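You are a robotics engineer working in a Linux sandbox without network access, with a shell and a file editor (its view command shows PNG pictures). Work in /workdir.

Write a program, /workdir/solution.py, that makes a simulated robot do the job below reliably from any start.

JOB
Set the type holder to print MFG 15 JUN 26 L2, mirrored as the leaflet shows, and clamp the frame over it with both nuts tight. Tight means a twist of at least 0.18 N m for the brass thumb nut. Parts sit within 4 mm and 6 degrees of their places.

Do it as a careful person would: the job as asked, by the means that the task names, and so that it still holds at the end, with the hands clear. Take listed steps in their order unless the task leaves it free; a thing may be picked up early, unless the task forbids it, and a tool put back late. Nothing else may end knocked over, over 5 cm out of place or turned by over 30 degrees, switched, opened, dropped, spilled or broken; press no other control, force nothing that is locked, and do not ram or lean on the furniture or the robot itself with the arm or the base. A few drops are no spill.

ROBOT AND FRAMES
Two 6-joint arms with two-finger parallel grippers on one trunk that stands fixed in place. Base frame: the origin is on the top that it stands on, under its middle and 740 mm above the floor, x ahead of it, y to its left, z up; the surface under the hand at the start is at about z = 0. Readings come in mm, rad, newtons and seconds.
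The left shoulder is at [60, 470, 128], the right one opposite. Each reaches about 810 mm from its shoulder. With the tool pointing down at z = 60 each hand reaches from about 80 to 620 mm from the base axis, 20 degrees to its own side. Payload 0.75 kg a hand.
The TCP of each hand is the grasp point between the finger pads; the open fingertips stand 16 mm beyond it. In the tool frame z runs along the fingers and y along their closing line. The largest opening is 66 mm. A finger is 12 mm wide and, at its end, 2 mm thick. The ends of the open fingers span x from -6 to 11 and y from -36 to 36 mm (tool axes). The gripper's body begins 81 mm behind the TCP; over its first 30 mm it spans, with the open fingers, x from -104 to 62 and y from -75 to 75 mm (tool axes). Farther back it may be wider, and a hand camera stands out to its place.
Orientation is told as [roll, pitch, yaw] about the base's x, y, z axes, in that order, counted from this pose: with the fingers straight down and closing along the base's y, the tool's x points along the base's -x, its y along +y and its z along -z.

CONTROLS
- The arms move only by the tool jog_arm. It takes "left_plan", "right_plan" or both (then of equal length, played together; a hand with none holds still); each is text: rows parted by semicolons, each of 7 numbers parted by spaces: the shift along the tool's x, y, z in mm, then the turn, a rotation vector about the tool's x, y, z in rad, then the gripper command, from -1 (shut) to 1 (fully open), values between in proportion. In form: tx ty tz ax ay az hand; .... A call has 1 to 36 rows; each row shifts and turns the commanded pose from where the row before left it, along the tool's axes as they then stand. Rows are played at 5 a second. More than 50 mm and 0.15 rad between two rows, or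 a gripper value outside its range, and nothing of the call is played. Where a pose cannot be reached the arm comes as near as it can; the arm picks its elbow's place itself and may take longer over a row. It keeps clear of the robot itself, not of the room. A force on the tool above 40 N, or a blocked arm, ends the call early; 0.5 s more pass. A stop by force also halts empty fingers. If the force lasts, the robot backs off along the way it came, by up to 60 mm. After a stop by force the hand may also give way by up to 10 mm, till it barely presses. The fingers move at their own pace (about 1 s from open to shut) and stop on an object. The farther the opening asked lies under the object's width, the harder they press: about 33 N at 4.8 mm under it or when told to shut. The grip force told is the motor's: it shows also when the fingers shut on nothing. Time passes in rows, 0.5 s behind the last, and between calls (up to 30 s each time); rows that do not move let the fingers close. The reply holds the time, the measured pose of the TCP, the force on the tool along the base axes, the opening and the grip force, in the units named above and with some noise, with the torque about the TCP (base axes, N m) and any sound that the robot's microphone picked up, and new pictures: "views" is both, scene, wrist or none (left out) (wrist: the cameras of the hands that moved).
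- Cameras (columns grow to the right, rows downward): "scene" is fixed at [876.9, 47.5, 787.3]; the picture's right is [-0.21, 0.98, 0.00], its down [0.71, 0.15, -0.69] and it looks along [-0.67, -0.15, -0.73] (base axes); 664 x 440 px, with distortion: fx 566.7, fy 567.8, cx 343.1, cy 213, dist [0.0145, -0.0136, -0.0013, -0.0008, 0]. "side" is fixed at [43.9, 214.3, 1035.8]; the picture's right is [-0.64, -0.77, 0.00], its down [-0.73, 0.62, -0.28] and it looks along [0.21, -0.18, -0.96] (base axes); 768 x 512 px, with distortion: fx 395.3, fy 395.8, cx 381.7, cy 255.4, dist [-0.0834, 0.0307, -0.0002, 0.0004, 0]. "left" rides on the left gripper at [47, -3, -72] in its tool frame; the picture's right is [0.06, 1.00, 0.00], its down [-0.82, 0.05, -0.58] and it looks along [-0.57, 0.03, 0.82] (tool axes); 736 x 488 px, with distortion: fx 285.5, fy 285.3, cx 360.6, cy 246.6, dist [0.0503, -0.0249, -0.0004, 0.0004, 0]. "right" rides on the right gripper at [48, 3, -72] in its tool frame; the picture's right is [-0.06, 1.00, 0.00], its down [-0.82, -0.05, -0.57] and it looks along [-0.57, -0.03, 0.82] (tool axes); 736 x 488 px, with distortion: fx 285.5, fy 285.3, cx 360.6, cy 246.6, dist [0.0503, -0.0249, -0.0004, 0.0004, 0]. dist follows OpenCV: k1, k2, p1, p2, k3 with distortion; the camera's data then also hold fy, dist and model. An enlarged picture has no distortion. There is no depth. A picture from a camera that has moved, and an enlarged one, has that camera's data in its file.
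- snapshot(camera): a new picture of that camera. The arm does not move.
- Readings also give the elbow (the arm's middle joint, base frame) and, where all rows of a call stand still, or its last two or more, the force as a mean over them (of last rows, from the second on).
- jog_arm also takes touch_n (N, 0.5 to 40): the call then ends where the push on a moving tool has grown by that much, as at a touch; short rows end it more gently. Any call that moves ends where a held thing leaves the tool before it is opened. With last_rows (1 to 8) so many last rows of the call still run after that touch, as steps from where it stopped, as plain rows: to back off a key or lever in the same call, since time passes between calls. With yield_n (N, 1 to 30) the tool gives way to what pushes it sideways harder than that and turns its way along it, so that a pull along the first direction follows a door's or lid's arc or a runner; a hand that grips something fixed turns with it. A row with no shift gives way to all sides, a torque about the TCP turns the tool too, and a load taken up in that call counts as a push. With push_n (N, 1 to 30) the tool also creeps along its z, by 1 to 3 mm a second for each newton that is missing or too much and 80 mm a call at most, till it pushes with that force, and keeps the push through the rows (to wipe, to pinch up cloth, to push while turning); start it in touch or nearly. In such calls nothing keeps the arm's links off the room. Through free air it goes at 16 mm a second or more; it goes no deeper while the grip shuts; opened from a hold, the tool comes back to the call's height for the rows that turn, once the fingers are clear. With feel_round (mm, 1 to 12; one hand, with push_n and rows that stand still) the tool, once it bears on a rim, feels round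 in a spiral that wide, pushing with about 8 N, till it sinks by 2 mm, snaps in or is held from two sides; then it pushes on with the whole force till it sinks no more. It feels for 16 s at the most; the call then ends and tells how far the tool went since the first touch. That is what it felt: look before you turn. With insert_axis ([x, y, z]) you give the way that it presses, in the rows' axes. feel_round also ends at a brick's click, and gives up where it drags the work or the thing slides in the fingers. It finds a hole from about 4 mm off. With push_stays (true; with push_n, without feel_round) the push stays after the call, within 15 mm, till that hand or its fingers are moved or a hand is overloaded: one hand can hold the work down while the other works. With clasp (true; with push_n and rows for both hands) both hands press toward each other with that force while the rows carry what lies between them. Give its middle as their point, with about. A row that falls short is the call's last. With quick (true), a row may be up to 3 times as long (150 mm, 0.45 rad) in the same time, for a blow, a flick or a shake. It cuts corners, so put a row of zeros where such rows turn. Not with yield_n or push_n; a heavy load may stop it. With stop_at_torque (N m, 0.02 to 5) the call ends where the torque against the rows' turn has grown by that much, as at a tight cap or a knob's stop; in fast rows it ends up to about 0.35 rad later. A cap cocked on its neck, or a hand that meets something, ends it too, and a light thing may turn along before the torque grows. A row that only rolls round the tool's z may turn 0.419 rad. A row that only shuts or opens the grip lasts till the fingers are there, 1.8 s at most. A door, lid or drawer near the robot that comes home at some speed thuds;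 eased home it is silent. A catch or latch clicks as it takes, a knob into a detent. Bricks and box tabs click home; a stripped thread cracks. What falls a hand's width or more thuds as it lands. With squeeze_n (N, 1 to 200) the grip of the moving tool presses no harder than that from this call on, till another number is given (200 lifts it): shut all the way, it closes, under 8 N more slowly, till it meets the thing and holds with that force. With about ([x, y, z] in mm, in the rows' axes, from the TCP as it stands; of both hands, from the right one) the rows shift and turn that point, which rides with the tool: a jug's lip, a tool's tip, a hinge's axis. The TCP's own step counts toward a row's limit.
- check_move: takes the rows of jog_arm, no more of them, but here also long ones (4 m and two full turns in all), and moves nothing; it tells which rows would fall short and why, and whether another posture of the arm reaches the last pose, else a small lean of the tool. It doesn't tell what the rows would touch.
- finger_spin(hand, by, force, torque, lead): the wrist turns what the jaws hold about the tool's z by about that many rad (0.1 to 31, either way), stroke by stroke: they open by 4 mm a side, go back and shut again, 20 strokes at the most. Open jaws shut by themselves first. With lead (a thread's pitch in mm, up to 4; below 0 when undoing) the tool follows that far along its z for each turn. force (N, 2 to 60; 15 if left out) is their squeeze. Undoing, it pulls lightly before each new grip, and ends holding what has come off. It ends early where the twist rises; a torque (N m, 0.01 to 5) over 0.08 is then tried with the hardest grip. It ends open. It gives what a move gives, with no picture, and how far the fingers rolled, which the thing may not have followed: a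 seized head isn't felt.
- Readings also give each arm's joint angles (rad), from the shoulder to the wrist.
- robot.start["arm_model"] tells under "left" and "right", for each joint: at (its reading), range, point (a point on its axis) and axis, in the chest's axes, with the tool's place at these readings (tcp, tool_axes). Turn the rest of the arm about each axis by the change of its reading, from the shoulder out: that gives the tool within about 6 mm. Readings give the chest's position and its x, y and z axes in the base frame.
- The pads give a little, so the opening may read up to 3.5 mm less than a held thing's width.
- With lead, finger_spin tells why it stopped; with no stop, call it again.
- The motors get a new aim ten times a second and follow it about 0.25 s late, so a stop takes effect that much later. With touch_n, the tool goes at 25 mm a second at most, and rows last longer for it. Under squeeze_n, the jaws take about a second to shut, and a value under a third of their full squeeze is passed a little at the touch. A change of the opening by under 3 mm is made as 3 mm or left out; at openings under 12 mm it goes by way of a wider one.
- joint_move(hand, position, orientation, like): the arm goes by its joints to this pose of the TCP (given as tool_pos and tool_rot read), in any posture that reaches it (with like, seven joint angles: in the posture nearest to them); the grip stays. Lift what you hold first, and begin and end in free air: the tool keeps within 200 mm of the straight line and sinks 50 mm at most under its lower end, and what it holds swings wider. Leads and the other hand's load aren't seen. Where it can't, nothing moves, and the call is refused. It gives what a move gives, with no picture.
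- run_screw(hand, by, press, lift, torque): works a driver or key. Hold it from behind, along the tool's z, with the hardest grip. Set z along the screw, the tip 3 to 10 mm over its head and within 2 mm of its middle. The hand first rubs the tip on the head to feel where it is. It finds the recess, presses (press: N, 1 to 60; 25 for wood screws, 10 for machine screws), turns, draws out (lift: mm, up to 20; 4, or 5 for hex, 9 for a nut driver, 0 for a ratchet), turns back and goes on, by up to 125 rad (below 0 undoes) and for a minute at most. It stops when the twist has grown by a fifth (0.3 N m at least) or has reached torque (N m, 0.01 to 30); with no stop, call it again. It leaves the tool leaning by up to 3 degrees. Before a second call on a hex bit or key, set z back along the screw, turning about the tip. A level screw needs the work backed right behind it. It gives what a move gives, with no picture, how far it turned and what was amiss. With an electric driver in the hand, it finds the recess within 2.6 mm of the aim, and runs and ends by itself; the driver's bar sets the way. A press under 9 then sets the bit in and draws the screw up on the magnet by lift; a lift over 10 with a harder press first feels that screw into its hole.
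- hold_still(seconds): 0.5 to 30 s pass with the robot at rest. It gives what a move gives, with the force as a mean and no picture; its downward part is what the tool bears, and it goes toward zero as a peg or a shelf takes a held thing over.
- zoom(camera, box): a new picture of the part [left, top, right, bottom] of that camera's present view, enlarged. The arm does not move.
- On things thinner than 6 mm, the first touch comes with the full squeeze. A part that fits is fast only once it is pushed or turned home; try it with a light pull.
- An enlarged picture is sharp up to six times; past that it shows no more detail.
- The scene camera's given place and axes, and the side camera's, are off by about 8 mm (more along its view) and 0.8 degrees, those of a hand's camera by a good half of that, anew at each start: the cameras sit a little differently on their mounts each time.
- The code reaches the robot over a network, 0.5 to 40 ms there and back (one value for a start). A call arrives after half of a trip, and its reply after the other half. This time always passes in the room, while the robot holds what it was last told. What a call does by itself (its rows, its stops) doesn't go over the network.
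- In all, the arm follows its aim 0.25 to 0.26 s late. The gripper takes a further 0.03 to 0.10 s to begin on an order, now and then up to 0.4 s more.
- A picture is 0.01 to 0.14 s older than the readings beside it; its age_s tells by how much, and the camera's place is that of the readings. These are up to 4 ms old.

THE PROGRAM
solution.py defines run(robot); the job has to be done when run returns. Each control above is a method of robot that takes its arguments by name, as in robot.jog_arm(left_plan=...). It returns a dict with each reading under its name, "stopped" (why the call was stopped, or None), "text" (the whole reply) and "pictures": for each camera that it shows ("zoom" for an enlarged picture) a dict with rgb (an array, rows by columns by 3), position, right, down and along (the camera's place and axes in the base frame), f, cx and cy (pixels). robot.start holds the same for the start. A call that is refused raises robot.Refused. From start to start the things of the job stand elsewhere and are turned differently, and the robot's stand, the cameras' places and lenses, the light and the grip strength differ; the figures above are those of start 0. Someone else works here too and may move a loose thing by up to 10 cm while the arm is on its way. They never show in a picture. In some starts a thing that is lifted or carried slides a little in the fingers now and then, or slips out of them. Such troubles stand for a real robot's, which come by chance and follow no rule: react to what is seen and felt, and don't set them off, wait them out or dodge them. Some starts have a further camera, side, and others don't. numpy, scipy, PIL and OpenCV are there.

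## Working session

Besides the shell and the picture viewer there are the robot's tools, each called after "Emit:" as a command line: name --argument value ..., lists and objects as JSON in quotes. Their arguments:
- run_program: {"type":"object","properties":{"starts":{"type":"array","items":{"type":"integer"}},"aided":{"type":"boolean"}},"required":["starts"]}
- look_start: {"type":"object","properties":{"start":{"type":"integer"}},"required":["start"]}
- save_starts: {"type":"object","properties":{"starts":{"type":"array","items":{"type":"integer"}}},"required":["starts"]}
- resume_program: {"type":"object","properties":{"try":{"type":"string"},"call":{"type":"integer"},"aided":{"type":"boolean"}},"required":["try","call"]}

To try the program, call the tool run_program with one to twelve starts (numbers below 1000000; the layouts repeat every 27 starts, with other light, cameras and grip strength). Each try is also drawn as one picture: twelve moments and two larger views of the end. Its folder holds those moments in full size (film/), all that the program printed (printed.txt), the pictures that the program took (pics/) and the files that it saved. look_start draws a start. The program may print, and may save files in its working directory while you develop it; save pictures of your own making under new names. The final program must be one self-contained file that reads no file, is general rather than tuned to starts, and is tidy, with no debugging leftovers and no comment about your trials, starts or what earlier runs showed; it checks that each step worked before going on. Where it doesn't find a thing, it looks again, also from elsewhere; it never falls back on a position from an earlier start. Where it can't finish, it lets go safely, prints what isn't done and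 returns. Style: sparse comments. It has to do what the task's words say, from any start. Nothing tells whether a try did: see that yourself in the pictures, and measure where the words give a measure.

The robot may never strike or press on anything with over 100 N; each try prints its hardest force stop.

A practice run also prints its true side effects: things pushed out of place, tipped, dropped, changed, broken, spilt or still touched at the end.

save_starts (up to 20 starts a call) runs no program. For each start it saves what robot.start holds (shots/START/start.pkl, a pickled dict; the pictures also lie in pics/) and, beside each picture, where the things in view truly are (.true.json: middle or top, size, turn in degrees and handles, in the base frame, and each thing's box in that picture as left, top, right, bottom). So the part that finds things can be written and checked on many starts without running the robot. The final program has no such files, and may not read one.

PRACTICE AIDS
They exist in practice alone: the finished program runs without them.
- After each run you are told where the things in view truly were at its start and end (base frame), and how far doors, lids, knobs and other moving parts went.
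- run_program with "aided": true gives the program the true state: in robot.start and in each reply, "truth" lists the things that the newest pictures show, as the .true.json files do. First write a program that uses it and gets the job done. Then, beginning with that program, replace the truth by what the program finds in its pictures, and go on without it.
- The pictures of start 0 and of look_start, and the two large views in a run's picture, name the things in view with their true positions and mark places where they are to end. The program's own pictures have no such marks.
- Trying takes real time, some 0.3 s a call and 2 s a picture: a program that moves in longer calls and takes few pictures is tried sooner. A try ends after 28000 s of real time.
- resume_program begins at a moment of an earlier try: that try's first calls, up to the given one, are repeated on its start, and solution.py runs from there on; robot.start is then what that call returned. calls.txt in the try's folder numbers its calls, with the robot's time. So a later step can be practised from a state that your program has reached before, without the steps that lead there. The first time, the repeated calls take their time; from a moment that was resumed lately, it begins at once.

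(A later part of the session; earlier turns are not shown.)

```bash
cd /workdir && cat src/30_models.py src/35_find.py
```

```text
HOLDER_TOP, SLOT_DEPTH, SLOT_END, SLOT_SIDE, STUD_AT, STUD_HEIGHT = 36.0, 12.0, 79.35, 11.45, 112.0, 14.0
FRAME_THICKNESS, FRAME_RESTING = 5.0, 19.0
NUT_RADIUS, NUT_HEIGHT = 13.0, 11.0
CASE_FLOOR, SORT_HEIGHT, SHOULDER, FOOT_HEIGHT, FOOT_SIDE, BODY_SIDE, BEVEL = 4.0, 30.0, 28.0, 12.0, 11.0, 8.5, 0.8
FINGERTIP = np.array([3.7, 0, 16.0])

LINE = ["MFG", "1", "5", "JUN", "2", "6", "L", "2"]

# The faces as seen from above, in tenths of a mm; each outline has the raised part on its right.
GLYPHS = {
    "MFG": "142,-67 142,17 139,22 107,-21 73,26 72,-66 52,-66 52,63 71,63 108,15 144,63 162,64 162,-66; 4,-67 4,-8 "
           "-40,-9 -40,13 4,13 4,42 -40,42 -40,64 25,64 26,-66; -137,-68 -164,-59 -164,1 -121,1 -121,-21 -142,-21 "
           "-142,-40 -132,-45 -114,-46 -91,-36 -80,-19 -77,-2 -79,15 -92,33 -112,42 -131,42 -162,30 -162,54 -128,66 "
           "-94,61 -73,46 -60,25 -55,-1 -60,-28 -74,-49 -94,-63 -121,-69",
    "JUN": "-131,-36 -130,64 -114,64 -114,4 -111,-4 -51,65 -37,65 -37,-36 -54,-36 -54,35 -116,-35; 6,-34 -5,-26 "
           "-14,-13 -17,3 -16,65 1,64 1,-7 14,-18 32,-20 45,-15 53,-5 53,65 70,65 70,1 66,-16 56,-29 31,-37; 108,-67 "
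           "98,-58 92,-45 91,65 109,65 109,-38 113,-48 128,-51 126,-68",
    "JUL": "-114,-36 -114,-19 -71,-19 -71,65 -53,65 -53,-35; -10,-34 -20,-27 -30,-13 -33,2 -32,65 -15,64 -15,-6 "
           "-1,-18 17,-20 30,-15 37,-5 37,65 54,65 54,3 51,-14 40,-28 16,-38; 89,-67 76,-47 76,58 77,64 93,65 93,-36 "
           "96,-48 113,-52 110,-68",
    "EXP": "83,-68 83,-46 139,-45 139,-12 86,-12 87,10 138,11 138,43 84,42 85,65 162,65 162,-68; -66,-68 -9,0 -63,65 "
           "-32,65 7,19 45,64 74,65 21,1 80,-68 47,-68 6,-17 -37,-68; -101,-68 -101,-14 -137,-11 -151,-4 -161,10 "
           "-163,25 -160,40 -153,53 -135,64 -78,65 -77,-68; -101,9 -102,43 -121,43 -134,40 -139,30 -136,17 -126,10",
    "1": "-12,-69 -12,64 11,65 11,-68",
    "2": "-42,-68 -42,-45 1,-44 -22,-13 -32,9 -34,24 -29,46 -11,62 13,65 28,60 39,53 39,21 23,37 9,42 -7,37 -12,19 "
         "-3,-4 41,-63 43,-67",
    "3": "2,-68 -20,-63 -34,-43 -36,-18 -24,3 -31,15 -34,30 -30,46 -23,55 -10,62 10,65 31,60 31,37 27,36 9,42 -4,40"
         " -10,35 -10,21 1,13 14,12 14,-10 -5,-12 -12,-21 -13,-32 -7,-40 3,-45 18,-43 34,-35 34,-59 19,-66",
    "5": "-19,-64 -34,-45 -39,-26 -35,-7 -24,9 7,20 6,44 -33,43 -32,65 28,65 28,-5 -4,-6 -13,-15 -16,-27 -10,-38 "
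         "9,-46 38,-36 38,-59 9,-69",
    "6": "-23,-64 -37,-46 -40,-28 -38,-13 -29,1 -15,9 9,11 -1,27 -25,47 -12,65 9,48 26,27 37,3 39,-21 36,-39 28,-54"
         " 15,-63 -5,-67; 3,-45 13,-38 17,-29 16,-16 -1,-11 -15,-16 -19,-31 -10,-43",
    "7": "15,-67 -44,65 43,65 43,41 -4,41 -8,41 36,-58",
    "L": "-41,-68 -41,-46 16,-45 17,64 40,65 39,-67",
}


def loop(points):
    return list(zip(points, points[1:] + points[:1]))


def rectangle(x0, x1, y0, y1, z):
    return loop([(x0, y0, z), (x1, y0, z), (x1, y1, z), (x0, y1, z)])


def arc(x, y, z, radius, middle=0.0, half=np.pi, pieces=16):
    """Short tangents to a level circle."""
    angles = middle + half * ((2 * np.arange(pieces) + 1) / pieces - 1)
    out = np.stack([np.cos(angles), np.sin(angles), 0 * angles], 1)
    along = np.cross(Z, out) * radius * 0.1
    return list(zip((x, y, z) + radius * out - along, (x, y, z) + radius * out + along))


def cylinder(eye, x, y, bottom, top, radius, pieces=8):
    """The outline of an upright cylinder."""
    towards = np.arctan2(eye[1] - y, eye[0] - x)
    half = np.arccos(min(radius / max(np.hypot(eye[0] - x, eye[1] - y), 1e-6), 1))
    edges = arc(x, y, top, radius, towards + np.pi, np.pi - half, pieces)
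    if half > 0.8:
        edges += arc(x, y, bottom, radius, towards, half, pieces)
        for angle in (towards - half, towards + half):
            side = np.array([x + radius * np.cos(angle), y + radius * np.sin(angle), 0])
            edges.append((side + Z * bottom, side + Z * top))
    return edges


def block(x0, x1, y0, y1, z0, z1):
    return np.array([(x, y, z) for x in (x0, x1) for y in (y0, y1) for z in (z0, z1)], float)


def holder_base(eye):
    """The holder's base and label; the origin is the middle of the holder's top."""
    edges = []
    near, far = (eye[1] + (side - eye[1]) * (1 + 27.9 / max(eye[2], 1)) for side in (-22, 22))
    if near > -37:
        edges.append(((-75, -38, -27.9), (75, -38, -27.9)))
    if near > -34:
        edges += [((x, -38, -27.9), (x, min(near - 1, -24), -27.9)) for x in (-75, 75)]
    if near > -23:
        edges.append(((-75, -24, -27.9), (75, -24, -27.9)))
    if near > -39:
        level = -36 if eye[1] < -40 else -28.5
        edges += [((s * 82, -39.8, level), (s * 124, -39.8, level)) for s in (-1, 1)]
    if far < 38:
        level = -36 if eye[1] > 40 else -28.5
        edges.append(((-124, 39.8, level), (124, 39.8, level)))
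    return edges


def holder_edges(eye):
    edges = holder_base(eye) + rectangle(-126, 126, -22, 22, 0) + rectangle(-SLOT_END, SLOT_END, -SLOT_SIDE, SLOT_SIDE, 0)
    for x in (-STUD_AT, STUD_AT):
        edges += cylinder(eye, x, 0, 0, STUD_HEIGHT - 0.2, 2.9, 3)
    return edges


def framed_edges(eye):
    """The holder with the frame on it."""
    return holder_base(eye) + rectangle(-126, 126, -20, 20, FRAME_THICKNESS)


def stud_edges(eye):
    """The origin is the middle of the stud's top."""
    return cylinder(eye, 0, 0, FRAME_THICKNESS - STUD_HEIGHT, -0.2, 2.9)


def frame_edges(eye):
    """The origin is the middle of the frame's top."""
    edges = rectangle(-126, 126, -20, 20, 0) + rectangle(-80.5, 80.5, -9.35, 9.35, 0)
    for side in (-1, 1):
        edges += arc(side * STUD_AT, 0, 0, 3.8, pieces=8)
        if side * eye[1] > 20 + 0.1 * eye[2]:
            edges.append(((-126, side * 20, -4.8), (126, side * 20, -4.8)))
    return edges


def frame_bars():
    return [block(*x, *y, -FRAME_THICKNESS, 0) for x, y in (((-126, 126), (-20, -9.3)), ((-126, 126), (9.3, 20)),
                                                            ((-126, -80.5), (-20, 20)), ((80.5, 126), (-20, 20)))]


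def finger_edges(opening):
    """The fingers' outline as the hand's camera sees it; the origin is the TCP."""
    edges = []
    for side in (-1, 1):
        front, back, root, shoulder, heel = finger_corners(opening, side)[:5]
        edges += [(front, back), (back, root), (shoulder, heel)]
    return lambda eye: edges


def finger_corners(opening, side):
    corners = np.array([(8.8, 0, 16), (-1.3, 0, 16), (-7.8, 0, -24), (8.8, 1.2, 16), (11, 10.3, 0), (14.5, 25, -24),
                        (16, 40, -34), (10, 70, -34), (-15, 0, -72), (-15, 70, -72)])
    return (corners + (0, opening / 2, 0)) * (1, side, 1)


def hand_points(opening):
    """Points on the outside of the fingers and of the gripper's body."""
    fingers = [(x, side * (opening / 2 + out), z) for z, out in ((16, 2), (8, 7), (0, 11), (-12, 18), (-24, 25), (-36, 42))
               for x in (-7, 12) for side in (-1, 1)]
    return np.array(fingers + [(x, y, -81) for x in (-104, -50, 0, 62) for y in (-75, 0, 75)])


def box_outline(eye, low, high, bevel):
    """The outline of a box with rounded edges."""
    edges = []
    for a, b, c in ((0, 1, 2), (1, 2, 0), (2, 0, 1)):
        for signs in ((-1, -1), (-1, 1), (1, -1), (1, 1)):
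            corner = np.where(np.array(signs) > 0, high[[b, c]], low[[b, c]])
            sight = (eye[[b, c]] - corner) * signs
            if sight[0] * sight[1] < 0:
                ends = np.zeros((2, 3))
                ends[:, [b, c]] = corner + bevel * (unit(abs(sight[::-1])) - 1) * signs
                ends[:, a] = low[a] + bevel, high[a] - bevel
                edges.append(ends)
    return edges


def behind(eye, points, low, high):
    """Which points the box hides from the eye."""
    rays = points - eye
    rays = np.where(abs(rays) < 1e-9, 1e-9, rays)
    a, b = (low - eye) / rays, (high - eye) / rays
    return np.minimum(a, b).max(-1) < np.minimum(np.maximum(a, b).min(-1), 1)


def unhidden(eye, edges, boxes, pieces=5):
    edges = np.array(edges, float).reshape(-1, 2, 3)
    marks = edges[:, :1] + np.linspace(0, 1, pieces + 1)[:, None] * (edges[:, 1:] - edges[:, :1])
    parts = np.stack([marks[:, :-1], marks[:, 1:]], 2).reshape(-1, 2, 3)
    for low, high in boxes:
        parts = parts[~behind(eye, parts, low + 0.4, high - 0.4).any(1)]
    return list(parts)


def sort_width(name):
    return 36.0 if len(name) > 1 else 14.0


def sort_boxes(name):
    """A sort's foot and body; the origin is the middle of its underside."""
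    half = sort_width(name) / 2
    return [(np.array([-half, -FOOT_SIDE, 0]), np.array([half, FOOT_SIDE, FOOT_HEIGHT])),
            (np.array([-half, -BODY_SIDE, FOOT_HEIGHT]), np.array([half, BODY_SIDE, SHOULDER]))]


def sort_corners(name):
    half = sort_width(name) / 2
    return np.vstack([block(-half, half, -FOOT_SIDE, FOOT_SIDE, 0, FOOT_HEIGHT),
                      block(-half, half, -BODY_SIDE, BODY_SIDE, SHOULDER, SORT_HEIGHT)])


def glyph_outlines(name):
    return [np.array([p.split(",") for p in outline.split()], float) / 10 for outline in GLYPHS[name].split(";")]


def glyph_edges(eye, name):
    edges = []
    for outline in glyph_outlines(name):
        for a, b in loop(list(outline)):
            facing = (b - a)[0] * (eye[1] - a[1]) > (b - a)[1] * (eye[0] - a[0])
            z = SHOULDER if facing else SORT_HEIGHT
            edges.append(((*a, z), (*b, z)))
    return edges if eye[2] > SORT_HEIGHT else []


def sort_edges(name):
    def edges(eye):
        foot, body = sort_boxes(name)
        upper = [e for e in box_outline(eye, *body, BEVEL) if e[:, 2].max() > FOOT_HEIGHT + 1]
        return (glyph_edges(eye, name) + unhidden(eye, box_outline(eye, *foot, BEVEL), [body], 3)
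                + unhidden(eye, upper, [foot], 2))
    return edges


def line_edges(row, holder=holder_edges):
    """The holder with the sorts of this row in it, each given by its name and place."""
    def edges(eye):
        line = np.array([(-SLOT_END, -BODY_SIDE - 1, 0), (SLOT_END, BODY_SIDE + 1, SORT_HEIGHT - SLOT_DEPTH)])
        found = unhidden(eye, holder(eye), [line], 9)
        for name, u in row:
            place = np.array([u, 0, -SLOT_DEPTH])
            found += list(np.array(glyph_edges(eye - place, name)).reshape(-1, 2, 3) + place)
        return found
    return edges


def nut_corners():
    return np.array([point for z in (0, -NUT_HEIGHT) for point, _ in arc(0, 0, z, NUT_RADIUS)])


def nut_edges(eye):
    """The origin is the middle of the nut's top."""
    return cylinder(eye, 0, 0, -NUT_HEIGHT + 0.3, -0.4, NUT_RADIUS - 0.38, 14) + arc(0, 0, 0, 3.3, pieces=10)


RED, GREEN = (1, -2, 1), (-1, 2, -1)
GLYPH_SCALE, GLYPH_WINDOW, GLYPH_TURNS = 1.5, 64, 72


def blobs(mask, scale):
    """Each blob's window, its own mask in that window and its area."""
    count, labels, stats, _ = cv2.connectedComponentsWithStats(mask.astype(np.uint8))
    for k in range(1, count):
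        x, y, width, height, area = stats[k]
        window = slice(y, y + height), slice(x, x + width)
        yield window, labels[window] == k, area / scale ** 2


def standard(patch):
    patch = cv2.GaussianBlur(patch.astype(np.float32), (0, 0), 0.6 * GLYPH_SCALE).ravel()
    return unit(patch - patch.mean())


@lru_cache
def glyph_bank():
    """Every face at every turn about its red's middle: (name, yaw, middle) and the patterns."""
    keys, patterns = [], []
    for name in GLYPHS:
        outlines = glyph_outlines(name)
        moments = [cv2.moments(o.astype(np.float32)) for o in outlines]
        signs = [-np.sign(cv2.contourArea(o.astype(np.float32), True)) for o in outlines]
        total = sum(s * np.array([m["m10"], m["m01"], m["m00"]]) for s, m in zip(signs, moments))
        middle = total[:2] / total[2]
        for yaw in np.arange(GLYPH_TURNS) * 2 * np.pi / GLYPH_TURNS:
            turn, image = rot(Z * yaw)[:2, :2], np.zeros((4 * GLYPH_WINDOW,) * 2, np.uint8)
            cv2.fillPoly(image, [np.rint((o - middle) @ turn.T * 4 * GLYPH_SCALE + 2 * GLYPH_WINDOW - 0.5).astype(np.int32)
                                 for o in outlines], 255)
            keys.append((name, yaw, turn @ middle))
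            patterns.append(standard(cv2.resize(image, (GLYPH_WINDOW,) * 2, interpolation=cv2.INTER_AREA)))
    return keys, np.array(patterns)


def red_marks(picture, z):
    """The red marks that are wholly in view at level z, each as (middle, patch of its redness)."""
    red = picture.soft @ np.array(RED, np.float32) / (cv2.dilate(picture.soft[..., 0], np.ones((5, 5))) + 30)
    red, seen = picture.from_above(np.maximum(red, 0), z, GLYPH_SCALE)
    red = cv2.morphologyEx(cv2.GaussianBlur(red, (0, 0), 0.7), cv2.MORPH_TOPHAT, np.ones((15, 15)))
    marked = (red > 0.05) & (red > 0.35 * cv2.dilate(red, np.ones((15, 15))))
    border = cv2.dilate((~seen).astype(np.uint8), np.ones((3, 3))) > 0
    for window, own, area in blobs(cv2.dilate(marked.astype(np.uint8), np.ones((6, 6))), GLYPH_SCALE):
        if 60 < area < 900 and max(own.shape) < 50 * GLYPH_SCALE and (own & border[window]).sum() < 12:
            patch = np.where(own, red[window], 0)
            patch = np.pad(np.clip(patch / np.percentile(patch[own], 90) - 0.25, 0, 0.75), 2).astype(np.float32)
            moments = cv2.moments(patch)
            middle = np.array([moments["m10"], moments["m01"]]) / moments["m00"]
            yield ((middle - 2 + (window[1].start, window[0].start)) / GLYPH_SCALE + TABLE_LOW,
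                   cv2.getRectSubPix(patch, (GLYPH_WINDOW + 2,) * 2, tuple(middle)))


def find_sorts(picture, floor=CASE_FLOOR):
    """The upright sorts in view, each as (name, pose, likeness)."""
    keys, patterns = glyph_bank()
    shifts, found = [(1, 1), (0, 1), (2, 1), (1, 0), (1, 2)], []
    for middle, patch in red_marks(picture, floor + SORT_HEIGHT - 0.7):
        likeness = patterns @ np.array([standard(patch[y:y + GLYPH_WINDOW, x:x + GLYPH_WINDOW]) for x, y in shifts]).T
        k, shift = np.unravel_index(likeness.argmax(), likeness.shape)
        name, yaw, offset = keys[k]
        if likeness.max() > 0.8:
            place = middle + (np.array(shifts[shift]) - 1) / GLYPH_SCALE - offset
            found.append((name, flat(*place, floor, yaw), likeness.max()))
    return found


def find_nuts(picture, level=0.0):
    """Fits of the nuts in view that lie at this level."""
    yellow = (picture.soft[..., :2].min(2) - picture.soft[..., 2]) / (picture.soft.max(2) + 30)
    above, _ = picture.from_above(yellow, level + 0.7 * NUT_HEIGHT, 1)
    green, found = picture.tint(GREEN), []

    def share(image, least, T, z, radius):
        ring = picture.pixels(carry(T, [point for point, _ in arc(0, 0, z, radius)]))
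        return (picture.sample(ring, image) > least).mean()

    for window, own, area in blobs(cv2.morphologyEx((above > 0.2).astype(np.uint8), cv2.MORPH_OPEN, np.ones((4, 4))), 1):
        middle = np.argwhere(own).mean(0)[::-1] + (window[1].start, window[0].start) + TABLE_LOW
        guess = pose((*middle, level + NUT_HEIGHT))
        if 220 < area < 1300 and (level > 0 or share(green, 0.1, guess, -NUT_HEIGHT / 2, 27) > 0.3):
            fit = Fit(picture, nut_edges, guess, [3, 3, 4, 0.01, 0.01, 1e-4]).search(2)
            if fit.score > 0.5 and share(yellow, 0.15, fit.pose, 0, 10) > 0.85:
                found.append(fit)
    return found


def find_bars(picture, z, width, most=4):
    """Poses at which something as long as the holder may lie on the green top."""
    scale = 0.25
    thing, _ = picture.from_above(np.clip(1.3 - picture.tint(GREEN) / 0.15, 0, 1), z, scale, 0.45)
    best, yaws = np.full(thing.shape, -1.0), np.zeros(thing.shape)
    y, x = np.mgrid[-38:39, -38:39] / scale
    for yaw in np.arange(-np.pi, 0, np.pi / 40):
        along, across = abs(x * np.cos(yaw) + y * np.sin(yaw)), abs(y * np.cos(yaw) - x * np.sin(yaw))
        inside = (along < 124) & (across < width / 2)
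        around = (along < 146) & (across < width / 2 + 26) & ((along > 130) | (across > width / 2 + 6))
        value = cv2.filter2D(thing, -1, (inside / inside.sum() - around / around.sum()).astype(np.float32))
        best, yaws = np.maximum(best, value), np.where(value > best, yaw, yaws)
    found = []
    while len(found) < most and best.max() > 0.3:
        row, column = np.unravel_index(best.argmax(), best.shape)
        found.append(flat(*(np.array([column, row]) / scale + TABLE_LOW), z, yaws[row, column]))
        cv2.circle(best, (int(column), int(row)), int(70 * scale), -1, -1)
    return found


def lightness(picture, T):
    """How light a bar's two ends are against the green top."""
    spots = picture.pixels(carry(T, [(x, y, 0) for x in (-100, -90, 90, 100) for y in (-14, 14)]))
    spots = spots[picture.shows(spots)]
    table = picture.soft[(picture.tint(GREEN) > 0.15) & (picture.free > 0)]
    return float(np.median(picture.sample(spots)) / np.median(table.mean(1))) if len(spots) and len(table) else np.nan


def find_bar(picture, model, z, width, light, slack):
    """The best fit of the holder (light) or the frame (dark); the camera may be turned by slack."""
    fits = []
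    for guess in find_bars(picture, z - 0.1 * width, width):
        guess[2, 3] = z
        if (lightness(picture, guess) > 0.75) == light:
            fit = Fit(picture, model, guess, [12, 7, 5 + 150 * slack, slack, slack, 0.05]).search()
            if fit.score > 0.72 and fit.count > 70 and (lightness(picture, fit.pose) > 0.75) == light:
                fits.append(fit)
    return max(fits, key=lambda fit: fit.score * fit.count, default=None)


def find_holder(picture, slack=0.015):
    return find_bar(picture, holder_edges, HOLDER_TOP, 76, True, slack)


def find_frame(picture, slack=0.015):
    return find_bar(picture, frame_edges, FRAME_RESTING, 40, False, slack)
```

```bash
cd /workdir && cat src/40_arm.py src/50_bench.py
```

```text
class Trouble(Exception):
    """A step did not work."""


class OutOfReach(Trouble):
    pass


def pointing(place, yaw, tilt=0.0):
    """A tool pose with the fingers down; a positive tilt leans the hand to its camera's side."""
    return pose(place, rot(Z * yaw) @ FINGERS_DOWN @ rot(-Y * tilt))


def between(a, b, share, turn):
    return pose(a[:3, 3] + (b[:3, 3] - a[:3, 3]) * share, rot(turn * share) @ a[:3, :3])


class Chain:
    """An arm's kinematics."""

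    JOINTS = [0, 1, 3, 4, 5, 6]

    def __init__(self, model, chest):
        self.zero = np.array(model["at"])[self.JOINTS]
        self.low, self.high = np.array(model["range"])[self.JOINTS].T
        self.points = carry(chest, np.array(model["point"])[self.JOINTS])
        self.axes = unit(np.array(model["axis"])[self.JOINTS]) @ chest[:3, :3].T
        self.tool = chest @ pose(model["tcp"], upright(model["tool_axes"]))
        self.shoulder = self.points[1]
        self.roll_sense = np.sign(self.axes[5] @ self.tool[:3, 2])

    def links(self, joints):
        T, out = np.eye(4), []
        for point, axis, angle in zip(self.points, self.axes, joints - self.zero):
            turn = rot(axis * angle)
            T = T @ pose(point - turn @ point, turn)
            out.append(T)
        return np.array(out)

    def forward(self, joints):
        return self.links(joints)[-1] @ self.tool

    def solve(self, T, joints):
        for _ in range(40):
            links = self.links(joints)
            now = links[-1] @ self.tool
            axes = np.einsum("kij,kj->ki", links[:, :3, :3], self.axes)
            points = np.einsum("kij,kj->ki", links[:, :3, :3], self.points) + links[:, :3, 3]
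            J = np.hstack([np.cross(axes, now[:3, 3] - points) / 300, axes]).T
            miss = np.r_[(T[:3, 3] - now[:3, 3]) / 300, rotvec(T[:3, :3] @ now[:3, :3].T)]
            if abs(miss).max() < 2e-5:
                return joints
            step = np.linalg.solve(J.T @ J + 1e-6 * np.eye(6), J.T @ miss)
            joints = joints + step * min(1, 0.35 / abs(step).max())
        return None

    def guess(self, T):
        """Joint angles from which solve finds the usual posture for this pose."""
        out = T[:3, 3] - 200 * T[:3, 2] - self.shoulder
        home = self.tool[:3, 3] - self.shoulder
        swing = wrap(np.arctan2(out[1], out[0]) - np.arctan2(home[1], home[0])) * np.sign(self.axes[0, 2])
        joints = np.array([self.zero[0] + swing, 0.3, 1.4, 0, 1.4, 0])
        now = self.forward(joints)
        joints[5] = wrap(np.arctan2(T[:3, 0] @ now[:3, 1], T[:3, 0] @ now[:3, 0]) * self.roll_sense)
        return joints

    def wound(self, joints):
        """How far the wrist is turned clockwise from the middle of its range."""
        return joints[5] * self.roll_sense

    def room(self, joints):
        """How far the nearest joint is from its end."""
        if joints is None:
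            return -1.0
        return min((joints - self.low - [0, 0, 0.1, 0, 0, 0]).min(), (self.high - joints).min())


class Arm:
    """One arm, moved in true poses: it makes up for its joints' friction and its readings' error."""

    def __init__(self, robot, side):
        start = robot.start
        self.robot, self.side = robot, side
        self.chain = Chain(start["arm_model"][side], pose(start["chest position"], upright(start["chest axes"])))
        self.easy_yaw = -np.sign(self.chain.shoulder[1]) * np.pi / 2
        self.offset, self.lean = np.zeros(3), np.eye(3)
        self.told_mount = inv(self.chain.tool) @ Picture(start["pictures"][side]).told
        self.mount = self.told_mount
        self.note(start)
        self.opening = min(self.width, 66.0)
        self.taken = None
        self.restart()

    def note(self, reply):
        turn = Rotation.from_euler("xyz", reply[self.side + "_tool_rot"]).as_matrix() @ FINGERS_DOWN
        self.reply, self.reading = reply, pose(reply[self.side + "_tool_pos"], turn)
        self.joints = np.array(reply[self.side + "_joint angles"])[Chain.JOINTS]
        self.width = reply[self.side + "_grip_width"]
        self.force = np.array(reply[self.side + "_force"])

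    @property
    def pose(self):
        return pose(self.reading[:3, 3] + self.offset, self.lean @ self.reading[:3, :3])

    def as_read(self, T):
        return pose(T[:3, 3] - self.offset, self.lean.T @ T[:3, :3])

    def correct(self, error):
        """Takes it that the hand truly is at error @ pose."""
        true = error @ self.pose
        self.offset, self.lean = true[:3, 3] - self.reading[:3, 3], true[:3, :3] @ self.reading[:3, :3].T

    def level_by(self, T, point=(0, 0, 0)):
        """Corrects the readings by a thing that is seen at T and is known to be level. Gives its pose."""
        pivot = carry(T, point)
        error = pose(pivot, levelling(T[:3, 2])) @ pose(-pivot)
        self.correct(error)
        return error @ T

    def joints_for(self, T):
        return self.chain.solve(self.as_read(T), self.chain.guess(self.as_read(T)))

    def reaches(self, *poses, bend=0.6):
        """Whether the arm gets to these poses with its elbow bent by at least that much."""
        return all(self.chain.room(joints) > 0.04 and joints[2] > bend for joints in map(self.joints_for, poses))

    def present(self):
        joints = self.chain.solve(self.reading, self.joints)
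        return self.joints if joints is None else joints

    def friction(self, joints):
        """How far each joint trails its command; at the shoulder that grows with the load."""
        out = norm((self.chain.forward(joints)[:3, 3] - self.chain.shoulder)[:2]) / 550
        return np.array([4.5, 3 + 9.5 * out ** 1.5, 6.5, 2.5, 1, 3]) * 1e-3

    def restart(self):
        """For when the robot has put the command back to where the arm stands."""
        self.goal = self.driven = self.present()
        self.sag, self.play = np.zeros(6), np.zeros(6)

    def rebase(self):
        """For when the hand is free: what it trails its goal by is taken as sag."""
        now = self.present()
        self.sag, self.goal, self.driven = self.sag + self.driven - now, now, now

    def command(self):
        return self.chain.forward(self.driven + self.sag + self.play)

    def row(self, before, after):
        change = inv(before) @ after
        return " ".join(f"{v:.5f}" for v in (*change[:3, 3], *rotvec(change), self.opening / 33 - 1))

    def can_go(self, *stops):
        """Whether the arm gets through these poses without meeting the robot."""
        try:
            path = self.path(stops, 40.0)
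        except OutOfReach:
            return False
        poses = [self.chain.forward(joints) for joints in [self.goal] + path[::-(len(path) // 12 + 1)][::-1]]
        plan = ";".join(self.row(a, b) for a, b in zip(poses, poses[1:]))
        return "short" not in self.robot.check_move(**{self.side + "_plan": plan})["text"]

    def path(self, stops, step):
        joints, out = self.goal, []
        for stop in stops:
            a, b = self.chain.forward(joints), self.as_read(stop)
            turn = rotvec(b[:3, :3] @ a[:3, :3].T)
            for turn in (turn, turn - 2 * np.pi * unit(turn))[:1 + (norm(turn) > 1)]:
                rows = int(max(norm(b[:3, 3] - a[:3, 3]) / step, norm(turn) / min(step / 150, 0.133))) + 1
                shares = np.arange(1, rows + 1) / rows
                if rows > 3:
                    shares = np.r_[shares[0] / 3, shares[:-1], 1 - shares[0] / 3, 1]
                leg = [joints]
                for share in shares:
                    leg.append(self.chain.solve(between(a, b, share, turn), leg[-1]))
                    if self.chain.room(leg[-1]) < min(0.0, self.chain.room(joints)):
                        break
                else:
                    break
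            else:
                raise OutOfReach(f"the {self.side} hand can't reach {np.round(stop[:3, 3])}")
            out, joints = out + leg[1:], leg[-1]
        return out

    def move(self, *stops, step=30.0, rest=1, opening=None, **options):
        """Goes on from the last goal through these poses. Tells whether it ran to the end."""
        if opening is not None:
            self.opening = opening
        path, rows = self.path(stops, step), []
        for joints in path + [path[-1] if path else self.goal] * rest:
            before, change = self.command(), joints - self.driven
            moves = (abs(change) > 1.5e-3) | (change * self.play > 0)
            self.play = np.where(moves, np.sign(change) * self.friction(joints), self.play)
            self.goal, self.driven = joints, np.where(moves, joints, self.driven)
            after = self.command()
            turn = rotvec(after[:3, :3] @ before[:3, :3].T)
            poses = [before, between(before, after, 0.5, turn), after] if norm(turn) > 0.148 else [before, after]
            rows += [self.row(a, b) for a, b in zip(poses, poses[1:])]
        for first in range(0, len(rows), 36):
            plan = {self.side + "_plan": ";".join(rows[first:first + 36])}
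            self.note(self.robot.jog_arm(**plan, views="none", **options))
            if self.reply["stopped"] or "short by" in self.reply["text"]:
                self.restart()
                return False
        return True

    def spin(self, place, point, angle, wobble=0.0, **options):
        """Turns the upright hand clockwise about its point, which stays at place or circles round it."""
        yaw = yaw_of(self.lean @ self.chain.forward(self.goal)[:3, :3] @ FINGERS_DOWN)
        shares = np.linspace(0, 1, int(abs(angle) / 0.13) + 2)[1:]
        circle = [wobble * np.sin(np.pi * s) ** 2 * rot(Z * 8 * np.pi * s)[0] for s in shares]
        return self.move(*(pointing(place + off, yaw - angle * s) @ pose(-point) for s, off in zip(shares, circle)),
                         step=20, **options)

    def settle(self, T, within=1.0, tries=5, step=30.0):
        """Moves through free air to T and corrects till it is there."""
        for _ in range(tries):
            miss = inv(T) @ self.pose
            if norm(miss[:3, 3]) < within and norm(rotvec(miss)) < 0.012 * max(within, 0.7):
                return
            self.rebase()
            if not self.move(T, step=step):
                raise Trouble(f"the {self.side} hand was stopped")

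    def lower(self, most):
        """Goes straight down till the hand bears on something, and eases off. Tells whether it does."""
        self.rebase()
        start = self.pose
        for depth in np.arange(5, most + 5, 5):
            before = self.pose[2, 3]
            if not self.move(shifted(start, -Z * depth), step=3):
                return True
            if depth > 5 and before - self.pose[2, 3] < 2.5:
                self.move(shifted(start, Z * (self.pose[2, 3] - start[2, 3] - 1)), step=3)
                return True
        return False

    def grip(self, opening):
        self.taken = None
        self.move(opening=opening, rest=2)
        return self.width

    def rise(self, by):
        self.rebase()
        self.move(shifted(self.pose, Z * by / 3), shifted(self.pose, Z * by), step=12)

    def look(self, point=None, span=0.0):
        """A picture from the hand's camera; with a point, an enlarged one of span mm around it."""
        if point is None:
            data = self.robot.snapshot(camera=self.side)["pictures"][self.side]
        else:
            wide = Picture(self.robot.start["pictures"][self.side], self.pose @ self.mount)
            size = np.array([wide.w, wide.h]) * np.clip(span * wide.scale(point) / wide.h, 1 / 6, 1)
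            corner = np.clip(wide.pixels(point) - size / 2, 0, (wide.w, wide.h) - size)
            data = self.robot.zoom(camera=self.side, box=[int(v) for v in (*corner, *(corner + size))])
            data = data["pictures"]["zoom"]
        picture = Picture(data)
        self.reading = picture.told @ inv(self.told_mount)
        picture.camera = self.pose @ self.mount
        picture.whole = picture.free
        picture.free = picture.without(*(carry(self.pose, finger_corners(self.width, side)) for side in (-1, 1)),
                                       grow=int(picture.K[0, 0] / 90))
        return picture

    def calibrate(self, picture):
        """Finds the camera's true place on the hand from the fingers in its picture."""
        picture.camera = self.told_mount
        fits = [Fit(picture, finger_edges(self.width), pose(Z * z), [5, 4, 3, 0.01, 0.01, 0.01]).search(3)
                for z in (-5, 0, 5)]
        best = max(fits, key=lambda fit: fit.score)
        best = Fit(picture, best.model, pose(best.pose[:3, 3]), [5, 5, 5, 0.01, 0.01, 0.01]).refine()
        if best.score > 0.7:
            self.mount = inv(best.pose) @ self.told_mount
        return best.score


class Bench:
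    """The two arms and what is known of the holder."""

    PARKS = {"left": pointing((250, 330, 240), -0.6), "right": pointing((250, -340, 240), 0.6)}

    def __init__(self, robot):
        self.robot = robot
        self.left, self.right = Arm(robot, "left"), Arm(robot, "right")
        self.holder = None
        self.row = []
        self.rng, self.setbacks = np.random.default_rng(0), 0

    def prepare(self):
        for arm in (self.right, self.left):
            seen = arm.calibrate(Picture(self.robot.start["pictures"][arm.side]))
            self.park(arm)
            if seen < 0.85 and arm.calibrate(Picture(self.robot.snapshot(camera=arm.side)["pictures"][arm.side])) < 0.7 > seen:
                raise Trouble(f"the {arm.side} camera doesn't show its fingers")
        self.locate_holder()

    def park(self, arm):
        self.travel(arm, self.PARKS[arm.side], 150, within=30)

    def withdraw(self):
        self.free_hands()
        self.park(self.left)
        self.park(self.right)

    def other(self, arm):
        return self.left if arm is self.right else self.right

    def clear_for(self, arm):
        idle = self.other(arm)
        if norm((idle.pose - self.PARKS[idle.side])[:3, 3]) > 50:
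            self.park(idle)

    @staticmethod
    def way(arm, T, height):
        """The stops on the way to T with the TCP at least this high."""
        if norm((T - arm.pose)[:2, 3]) < 20 and norm(rotvec(inv(T) @ arm.pose)) < 0.3:
            return [T]
        return [shifted(P, Z * (height - P[2, 3])) for P in (arm.pose, T) if P[2, 3] < height - 2] + [T]

    def travel(self, arm, T, height, within=3.0, step=30.0):
        arm.rebase()
        if not arm.move(*self.way(arm, T, height), step=step):
            raise Trouble(f"the {arm.side} arm was stopped on its way")
        if norm((T - arm.pose)[:3, 3]) > within:
            arm.settle(T, within, 3)

    def can_take(self, arm, grasp, height, bend=0.8):
        """Whether the arm can come down to this grasp, with room to spare towards its base."""
        inward = 14 * unit((arm.chain.shoulder - grasp[:3, 3]) * (1, 1, 0)) - 6 * Z
        return (arm.reaches(grasp, shifted(grasp, Z * 60), bend=bend)
                and arm.can_go(*self.way(arm, shifted(grasp, Z * 60), height), shifted(grasp, inward)))

    @staticmethod
    def take(arm, grasp, thing):
        """Comes down to the grasp, shuts the fingers and lifts a little. Gives the thing's pose in the hand."""
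        arm.settle(shifted(grasp, Z * 9), 1.5, 2, step=10)
        arm.settle(grasp, 1.3, 3, step=6)
        if norm((grasp - arm.pose)[:3, 3] / (3, 3, 5)) > 1:
            raise Trouble("the fingers didn't get to their place")
        held = inv(arm.pose) @ thing
        held[1, 3], opening = 0, arm.opening
        arm.grip(0)
        arm.taken = grasp, opening
        arm.move(shifted(grasp, Z * 14), step=6)
        return held

    def put_down(self, arm, grasp, opening, height):
        """Sets the load down with the hand at this pose. Gives the pose at which it let go."""
        self.travel(arm, shifted(grasp, Z * 18), height, step=25)
        if not arm.lower(40):
            raise Trouble("the table wasn't felt")
        landed = arm.pose
        arm.grip(opening)
        arm.rise(50)
        return landed

    def free_hands(self):
        """Puts back what a hand still carries, lets go of anything else and lifts the hands."""
        for arm in (self.left, self.right):
            if arm.taken and arm.width > 5:
                self.put_down(arm, *arm.taken, 110)
            elif arm.opening == 0 and arm.width > 5:
                arm.grip(min(arm.width + 14, 66))
            if arm.pose[2, 3] < 120:
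                arm.rise(130 - arm.pose[2, 3])
            if arm.opening < 36:
                arm.grip(36)

    @staticmethod
    def viewpoint(arm, x, y, z):
        """The upright pose nearest to this place that the arm reaches with ease."""
        inward = unit((arm.chain.shoulder - (x, y, z)) * (1, 1, 0))
        poses = (pointing((x, y, z) + shift * inward, 0) for shift in (*range(0, 200, 15), *range(-20, -160, -20)))
        return next((T for T in poses if arm.reaches(T, bend=0.7)), pointing((x, y, z), 0))

    def overview(self, arm, x, y, z=240):
        self.clear_for(arm)
        x, y = (x, y) + self.rng.uniform(-20, 20, 2) * (self.setbacks > 0)
        self.travel(arm, self.viewpoint(arm, x, y, z), 150, within=20)
        return self.look_past_holder(arm)

    def clearance(self, T, opening, wall):
        """How far the hand stays from the holder, the mast and what may lean back from x = wall."""
        points = carry(T, hand_points(opening))
        local = abs(carry(inv(self.holder), points))
        local[:, 2] = points[:, 2]
        holder = min(np.linalg.norm(np.maximum(local - size, 0), axis=1).min() for size in ((126, 40, 8), (126, 22, 56)))
        mast = (np.linalg.norm(points[:, :2], axis=1) - np.where(points[:, 2] < 75, 48, 28)).min()
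        return min(holder, mast, (wall + 0.7 * points[:, 2] - points[:, 0]).min())

    @staticmethod
    def bare_spots(picture, room):
        """Places on the table with so much bare top around them."""
        green, _ = picture.from_above(picture.tint(GREEN), 0, 0.5)
        bare = cv2.morphologyEx((green > 0.08).astype(np.uint8), cv2.MORPH_CLOSE, np.ones((2, 2)))
        distance = 2 * cv2.distanceTransform(np.pad(bare, 1), cv2.DIST_L2, 5)[1:-1, 1:-1]
        return np.argwhere(distance[::5, ::5] > room)[:, ::-1] * 10.0 + TABLE_LOW

    def fixed_pictures(self):
        for camera in ("scene", "side"):
            if camera in self.robot.start["pictures"]:
                yield Picture(self.robot.snapshot(camera=camera)["pictures"][camera])

    def locate_holder(self):
        """Takes the holder's yaw from a fixed camera and its place from the left hand's."""
        arm = self.left
        rough = next(filter(None, map(find_holder, self.fixed_pictures())), None)
        middle = rough.pose[:2, 3] if rough else np.array([240.0, -20.0])
        for aside in ((0, 40), (-50, 60), (60, 60)):
            self.travel(arm, self.viewpoint(arm, *(middle + aside), 200), 200, within=15)
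            fit = find_holder(arm.look(), 0.05)
            if fit:
                break
        else:
            raise Trouble("the holder wasn't found")
        level = levelling(fit.pose[:3, 2]) @ fit.pose[:3, :3]
        yaw = yaw_of(rough.pose if rough else level)
        reach = rot(Z * yaw) @ fit.pose[:3, :3].T @ (fit.pose - arm.pose)[:3, 3]
        self.holder = flat(*(arm.pose[:3, 3] + reach)[:2], HOLDER_TOP, yaw)
        arm.correct(self.holder @ inv(fit.pose))

    def above_holder(self, arm):
        self.clear_for(arm)
        x, y = self.holder[:2, 3]
        self.travel(arm, self.viewpoint(arm, x, y + 0.1 * arm.chain.shoulder[1], 190), 150, within=20)

    def take_bearings(self, arm):
        """Corrects an arm's readings by a look at the holder from well above."""
        self.above_holder(arm)
        self.sight_holder(arm, 12)

    def in_holder(self, u, v=0.0, z=0.0):
        return self.holder @ pose((u, v, z))

    def beside_holder(self, T):
        return bool((abs(carry(inv(self.holder), T[:3, 3])[:2]) > (126, 36)).any())

    def look_past_holder(self, arm, *zoom):
        picture = arm.look(*zoom)
        picture.free = picture.without(carry(self.holder, block(-126, 126, -40, 40, -36, -28)),
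                                       carry(self.holder, block(-126, 126, -22, 22, -28, 18)), grow=0)
        return picture

    def row_bodies(self):
        return [carry(self.in_holder(u, 0, -SLOT_DEPTH), sort_corners(name)) for name, u in self.row]

    def sight_holder(self, arm, spread, *bodies, model=None):
        """Corrects the arm's readings by a look at the holder; bodies hide parts of it."""
        picture = arm.look()
        turn = 0.004 + spread / 300
        free = picture.without(*bodies, *([] if model else self.row_bodies()))
        fit = Fit(picture, model or holder_edges, self.holder, [spread, spread, spread, turn, turn, turn],
                  carry(inv(self.holder), arm.pose[:3, 3]), free).search()
        if fit.score < 0.5 or fit.count < 40:
            raise Trouble("the holder wasn't seen clearly")
        arm.correct(self.holder @ inv(fit.pose))
        picture.camera = arm.pose @ arm.mount
        return picture

    def read_line(self, arm):
        """Measures where the sorts stand in the slot."""
        picture = arm.look(self.holder[:3, 3], 200)
        seen = Fit(picture, holder_edges, self.holder, [2, 2, 2, 0.01, 0.01, 0.01], free=picture.without(*self.row_bodies()))
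        seen = seen.search(2).pose
        for k, (name, u) in enumerate(self.row):
            fit = Fit(picture, lambda eye: glyph_edges(eye, name), seen @ pose((u, 0, -SLOT_DEPTH)),
                      [1.5, 0.6, 0.2, 0.003, 0.003, 0.02], (0, 0, SORT_HEIGHT)).search(2)
            if fit.score < 0.4:
                raise Trouble(f"{name} isn't seen in the line")
            self.row[k] = name, u + fit.change[0]
```

```bash
cd /workdir && cat src/60_sorts.py src/70_frame.py
```

```text
class Compositor:
    """Sets the line with the left hand."""

    OPEN, CARRY = 36.0, 100.0
    VIEWS = [(170, 250), (300, 250), (110, 300), (230, 350), (350, 140), (150, 110), (370, 340), (100, 190)]

    def __init__(self, bench):
        self.bench, self.arm = bench, bench.left
        self.known = []
        self.case_yaw = -np.pi / 2

    def survey(self, x, y):
        arm = self.arm
        zooms = []
        for middle, _ in list(red_marks(self.bench.overview(arm, x, y, 220), CASE_FLOOR + SORT_HEIGHT)):
            spot = np.r_[middle, CASE_FLOOR + SORT_HEIGHT]
            if len(zooms) < 6 and not any(zoom.shows(zoom.pixels(spot + block(-24, 24, -24, 24, 0, 0))).all() for zoom in zooms):
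                zooms.append(self.bench.look_past_holder(arm, spot, 170))
                for sort in find_sorts(zooms[-1]):
                    self.remember(*sort)
        yaws = [yaw_of(T) for name, T, _ in self.known if name != "1"]
        if yaws:
            self.case_yaw = min(yaws, key=lambda yaw: abs(wrap(np.array(yaws) - yaw)).sum())

    def locate(self, name):
        """Where a sort of that name stands; it looks from more places till it has seen one."""
        least = 0 if any(sort[0] == name for sort in self.known) else 2
        for count, view in enumerate(self.VIEWS + [None]):
            seen = [sort for sort in self.known if sort[0] == name]
            if seen and count >= least:
                return self.facing(name, max(seen, key=lambda sort: sort[2])[1])
            if view:
                self.survey(*view)
        raise Trouble(f"{name} wasn't found")

    def remember(self, name, T, likeness):
        if not any(norm((T - other)[:2, 3]) < 15 and before > likeness for _, other, before in self.known):
            self.forget(T)
            self.known.append((name, T, likeness))

    def forget(self, T):
        self.known = [sort for sort in self.known if norm((T - sort[1])[:2, 3]) > 15]

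    def facing(self, name, T):
        """The 1 looks the same turned round, so it is taken to stand like the others."""
        turned = name == "1" and abs(wrap(yaw_of(T) - self.case_yaw)) > np.pi / 2
        return T @ flat(0, 0, 0, np.pi * turned)

    @staticmethod
    def hold(name, tilt):
        """The hand's pose in a sort's frame."""
        return pointing((-2.5 if len(name) == 1 else 0, 0, 17), 0, tilt) @ pose(-FINGERTIP)

    def free_end(self):
        name, u = self.bench.row[-1] if self.bench.row else (None, SLOT_END)
        return u - (sort_width(name) / 2 if name else 0)

    def measure(self, name, guess, spread, span=60):
        picture = self.arm.look(carry(guess, (0, 0, 20)), span)
        return Fit(picture, sort_edges(name), guess, spread, (0, 0, 24)).search(3)

    def pick(self, name, rough, hold):
        arm = self.arm
        arm.opening = self.OPEN
        self.bench.travel(arm, shifted(rough @ hold, Z * 60), self.CARRY, within=6)
        near = [self.facing(name, T) for seen, T, _ in find_sorts(arm.look(carry(rough, (0, 0, 25)), 110), rough[2, 3])
                if seen == name]
        self.forget(rough)
        T = min(near, key=lambda T: norm((T - rough)[:2, 3]), default=None)
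        if T is None or abs(wrap(yaw_of(T) - yaw_of(rough))) > 0.4:
            raise Trouble(f"{name} isn't where it was")
        arm.settle(shifted(T @ hold, Z * 22), 2.5, 2)
        fit = self.measure(name, T, [3, 3, 3, 0.025, 0.025, 0.06])
        if fit.score < 0.55:
            raise Trouble(f"{name} wasn't seen clearly")
        T = arm.level_by(fit.pose, (0, 0, 24))
        held = self.bench.take(arm, T @ hold, T)
        return self.check_held(name, pose(held[:3, 3], inv(hold)[:3, :3]))

    def check_held(self, name, held):
        arm = self.arm
        if not 12.5 < arm.width < 19:
            raise Trouble(f"{name} isn't in the fingers")
        fit = self.measure(name, arm.pose @ held, [2, 1, 2, 0.015, 0.08, 0.015])
        if fit.score < 0.45:
            raise Trouble(f"{name} isn't seen in the fingers")
        return inv(arm.pose) @ fit.pose

    def insert(self, name, held, side):
        """Dips one edge of the foot into the slot, brings it to the wall and rights it on the way down."""
        arm, bench = self.arm, self.bench
        half = sort_width(name) / 2
        home = self.free_end() - half
        last = home - half + SLOT_END < 8
        u = home - (4 if last else 5.5)

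        def at(u, inside, depth, roll=0.15):
            edge = bench.in_holder(u, side * (SLOT_SIDE - inside), -depth)
            return edge @ pose(turn=rot(-X * side * roll)) @ pose((0, -side * FOOT_SIDE, 0)) @ inv(held)

        def edge():
            return carry(inv(bench.holder) @ arm.pose @ held, (0, side * FOOT_SIDE, 0)) * (1, 1, -1)

        bench.travel(arm, at(u, 3.5, -34), self.CARRY, 8, step=25)
        held = self.check_held(name, held)
        bench.sight_holder(arm, 5, carry(arm.pose @ held, sort_corners(name)))
        arm.settle(at(u, 3.5, -23), 1.8, 3, step=12)
        arm.settle(at(u, 3.5, -7), 1.8, 2, step=8)
        bench.sight_holder(arm, 1, carry(arm.pose @ held, sort_corners(name)))
        arm.settle(at(u, 3.5, -4), 1.5, 3, step=5)
        if last:
            u = home + 0.3
            arm.move(at(u + 1.5, 3.5, -4), at(u, 3.5, -3), step=2)
        for depth in (3.5, 6, 8):
            arm.move(at(u, 3.5, depth), step=2.5)
            if edge()[2] > 1.8:
                break
        arm.move(at(u, -4, depth), at(u, -4, depth + 3, 0.08), at(u, -2, 10, 0), at(u, 0.45, 14, 0), step=2.5)
        if edge()[2] < SLOT_DEPTH - 2:
            arm.move(at(u, 0.45, 15, 0), at(u - 1, -2, 16, 0), at(u, 2.5, 16, 0), at(u, 0.45, 15, 0), step=2)
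        if edge()[2] < SLOT_DEPTH - 2:
            arm.move(at(u, 0.45, -25, 0), step=8)
            return False
        arm.move(at(u, 0.45, 11.5, 0), at(home + 3, 0.45, 11.5, 0), step=2.5)
        u = edge()[0]
        arm.move(at(u, 0.45, 12.5, 0), step=2)
        arm.grip(28)
        arm.rise(45)
        bench.row.append((name, u))
        return True

    def setting_hold(self, name, T):
        """A hold with which the sort can both be taken and be set, if there is one."""
        home = self.bench.in_holder(self.free_end() - sort_width(name) / 2 + 4, 0, -SLOT_DEPTH)
        for bend in (1.1, 0.88):
            for tilt in (0.2, 0.3, 0.1, 0.4, 0.0, 0.5):
                hold = self.hold(name, tilt)
                if self.arm.reaches(home @ hold, bend=bend) and self.bench.can_take(self.arm, T @ hold, self.CARRY):
                    return hold
        return None

    def restage(self, name, T):
        """Stands a sort that is awkward to take on a bare spot, turned as it will be set."""
        arm, bench = self.arm, self.bench
        holds = [flat(0, 0, 0, turn) @ self.hold(name, tilt)
                 for turn in (0, np.pi) for tilt in (0, -0.15, 0.15, -0.3, 0.3, -0.45, 0.45)]
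        spots = np.vstack([bench.bare_spots(bench.overview(arm, x, 230), 42) for x in (130, 330)])
        spots = spots[np.argsort(np.linalg.norm(spots - (220, 200), axis=1))][:120:3]
        for hold in holds:
            if bench.can_take(arm, T @ hold, self.CARRY):
                for spot in spots:
                    stage = flat(*spot, 0, yaw_of(bench.holder))
                    if (bench.clearance(stage @ hold, self.OPEN, 400) > 15 and bench.can_take(arm, stage @ hold, self.CARRY)
                            and self.setting_hold(name, stage) is not None):
                        held = self.pick(name, T, hold)
                        return bench.put_down(arm, stage @ inv(held), self.OPEN, self.CARRY) @ held
        raise Trouble(f"{name} is out of reach")

    def set_sort(self, name):
        arm, bench = self.arm, self.bench
        arm.opening = self.OPEN
        T = self.locate(name)
        hold = self.setting_hold(name, T)
        if hold is None:
            T = self.restage(name, T)
            hold = self.setting_hold(name, T)
        held = self.pick(name, T, hold)
        if not any(self.insert(name, held, side) for side in (1, -1, 1)):
            raise Trouble(f"{name} didn't go into the slot")

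    def check_set(self, name):
        """Looks whether the newest sort stands in the slot, and where."""
        arm, bench = self.arm, self.bench
        bench.sight_holder(arm, 2)
        fit = self.measure(name, bench.in_holder(bench.row[-1][1], 0, -SLOT_DEPTH), [2, 0.5, 1, 0.02, 0.02, 0.02])
        bench.row.pop()
        if fit.score < 0.35:
            raise Trouble(f"{name} isn't seen in the slot")
        bench.row.append((name, (inv(bench.holder) @ fit.pose)[0, 3]))

    def step(self, index):
        if len(self.bench.row) == index:
            self.set_sort(LINE[index])
        self.check_set(LINE[index])


class Framer:
    """Lays the frame over the line with the right hand."""

    OPEN, CARRY = 66.0, 120.0

    def __init__(self, bench):
        self.bench, self.arm = bench, bench.right
        self.laid = False

    def locate(self):
        bench = self.bench
        spots = [fit.pose[:2, 3] for fit in map(find_frame, bench.fixed_pictures()) if fit]
        for x, y in [spot for spot in spots if spot[1] < 0][:1] + [(300, -310), (200, -240), (400, -270), (260, -140)]:
            fit = find_frame(bench.overview(self.arm, x - 10, max(y, -330), 260), 0.04)
            if fit:
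                return self.arm.level_by(fit.pose)
        raise Trouble("the frame wasn't found")

    def measure(self, guess, spread):
        fit = Fit(self.arm.look(), frame_edges, guess, spread).search()
        if fit.score < 0.55 or fit.count < 60:
            raise Trouble("the frame wasn't seen clearly")
        return fit.pose

    def pick(self):
        arm, bench = self.arm, self.bench
        arm.opening = self.OPEN
        T = self.locate()
        T = T @ flat(0, 0, 0, np.pi * (abs(wrap(yaw_of(T) - yaw_of(bench.holder))) > np.pi / 2))
        holds = [pointing((0, 0, -FRAME_THICKNESS - 2.5), yaw, tilt) @ pose(-FINGERTIP)
                 for tilt in (0, -0.15, 0.15, -0.3, 0.3) for yaw in (np.pi, 0)]
        hold = next((hold for hold in holds if arm.reaches(bench.in_holder(0, 0, 20) @ hold, bend=0.9)
                     and bench.can_take(arm, T @ hold, self.CARRY)), None)
        if hold is None:
            raise Trouble("the frame is out of reach")
        bench.travel(arm, shifted(T @ hold, Z * 75), self.CARRY, 6)
        T = arm.level_by(self.measure(T, [8, 8, 6, 0.03, 0.03, 0.04]))
        arm.settle(shifted(T @ hold, Z * 25), 2.5, 2)
        T = self.measure(T, [2, 2, 2, 0.01, 0.01, 0.01])
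        held = bench.take(arm, T @ hold, T)
        return self.check_held(held)

    def check_held(self, held):
        arm = self.arm
        if not 35 < arm.width < 43:
            raise Trouble("the frame isn't in the fingers")
        return inv(arm.pose) @ self.measure(arm.pose @ held, [3, 1, 2, 0.02, 0.05, 0.02])

    def lay(self, held):
        """Dips one bar beside the line, brings it against the type and feels for the studs."""
        arm, bench = self.arm, self.bench

        def at(u, v, height, roll=0.0):
            return bench.in_holder(u, v, height) @ pose(turn=rot(X * roll)) @ pose(Z * FRAME_THICKNESS) @ inv(held)

        def height():
            return carry(inv(bench.holder) @ arm.pose @ held, (0, 0, -FRAME_THICKNESS))[2]

        def sight(spread):
            bench.sight_holder(arm, spread, *(carry(arm.pose @ held, bar) for bar in frame_bars()),
                               model=line_edges(bench.row))

        bench.travel(arm, at(0, -50, 55), self.CARRY, 8, step=20)
        held = self.check_held(held)
        sight(6)
        arm.settle(at(1.3, -32, 32), 2.5, 2, step=12)
        sight(2)
        arm.settle(at(1.3, -2.5, 27, 0.2), 1.5, 3, step=8)
        held = self.check_held(held)
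        sight(1.5)
        arm.settle(at(1.3, -2.5, 22, 0.2), 1.2, 3, step=5)
        arm.move(at(1.3, -2.5, 12, 0.2), step=2.5)
        arm.move(at(1.3, 3.5, 12, 0.2), at(1.3, 3.5, 11.5), at(1.3, 0, 11), step=2.5)
        for u in (0.5, -2, -5, 0, 3, 6):
            level = min(height(), STUD_HEIGHT) - 4
            arm.move(at(u, -4, level), at(u, 4, level), at(u, 0, level), at(u / 2, 0, level - 4), step=2)
            if height() < 10.5:
                arm.move(at(0, -2, 3), at(0, 2, 0), at(0, 0, -3), step=2.5)
            if height() < 5:
                break
        else:
            arm.move(at(0, 0, 35), step=6)
            return False
        arm.move(at(0, 0, height()), step=2.5)
        arm.grip(54)
        arm.rise(70)
        return True

    def seated(self):
        """Whether the frame is seen to lie on the holder's top."""
        arm, bench = self.arm, self.bench
        bench.above_holder(arm)
        bench.sight_holder(arm, 6, model=line_edges(bench.row, holder_base))
        picture = arm.look(bench.holder[:3, 3], 210)
        holder = Fit(picture, line_edges(bench.row, holder_base), bench.holder, [1, 1, 1, 0.01, 0.01, 0.01]).refine().pose
        fit = Fit(picture, frame_edges, holder @ pose(Z * (FRAME_THICKNESS + 3)), [3, 2, 6, 0.02, 0.04, 0.02],
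                  free=picture.without(*bench.row_bodies())).search()
        ends = carry(inv(holder) @ fit.pose, [(u, 0, -FRAME_THICKNESS) for u in (-STUD_AT, STUD_AT)])
        return fit.score > 0.5 and (abs(ends - [(-STUD_AT, 0, 0), (STUD_AT, 0, 0)]) < (2.5, 2, 4)).all()

    def fit_frame(self):
        if not self.laid:
            self.bench.take_bearings(self.arm)
            self.bench.read_line(self.arm)
            held = self.pick()
            self.laid = any(self.lay(held) for _ in range(3))
        if not (self.laid and self.seated()):
            raise Trouble("the frame isn't down over the studs")
```

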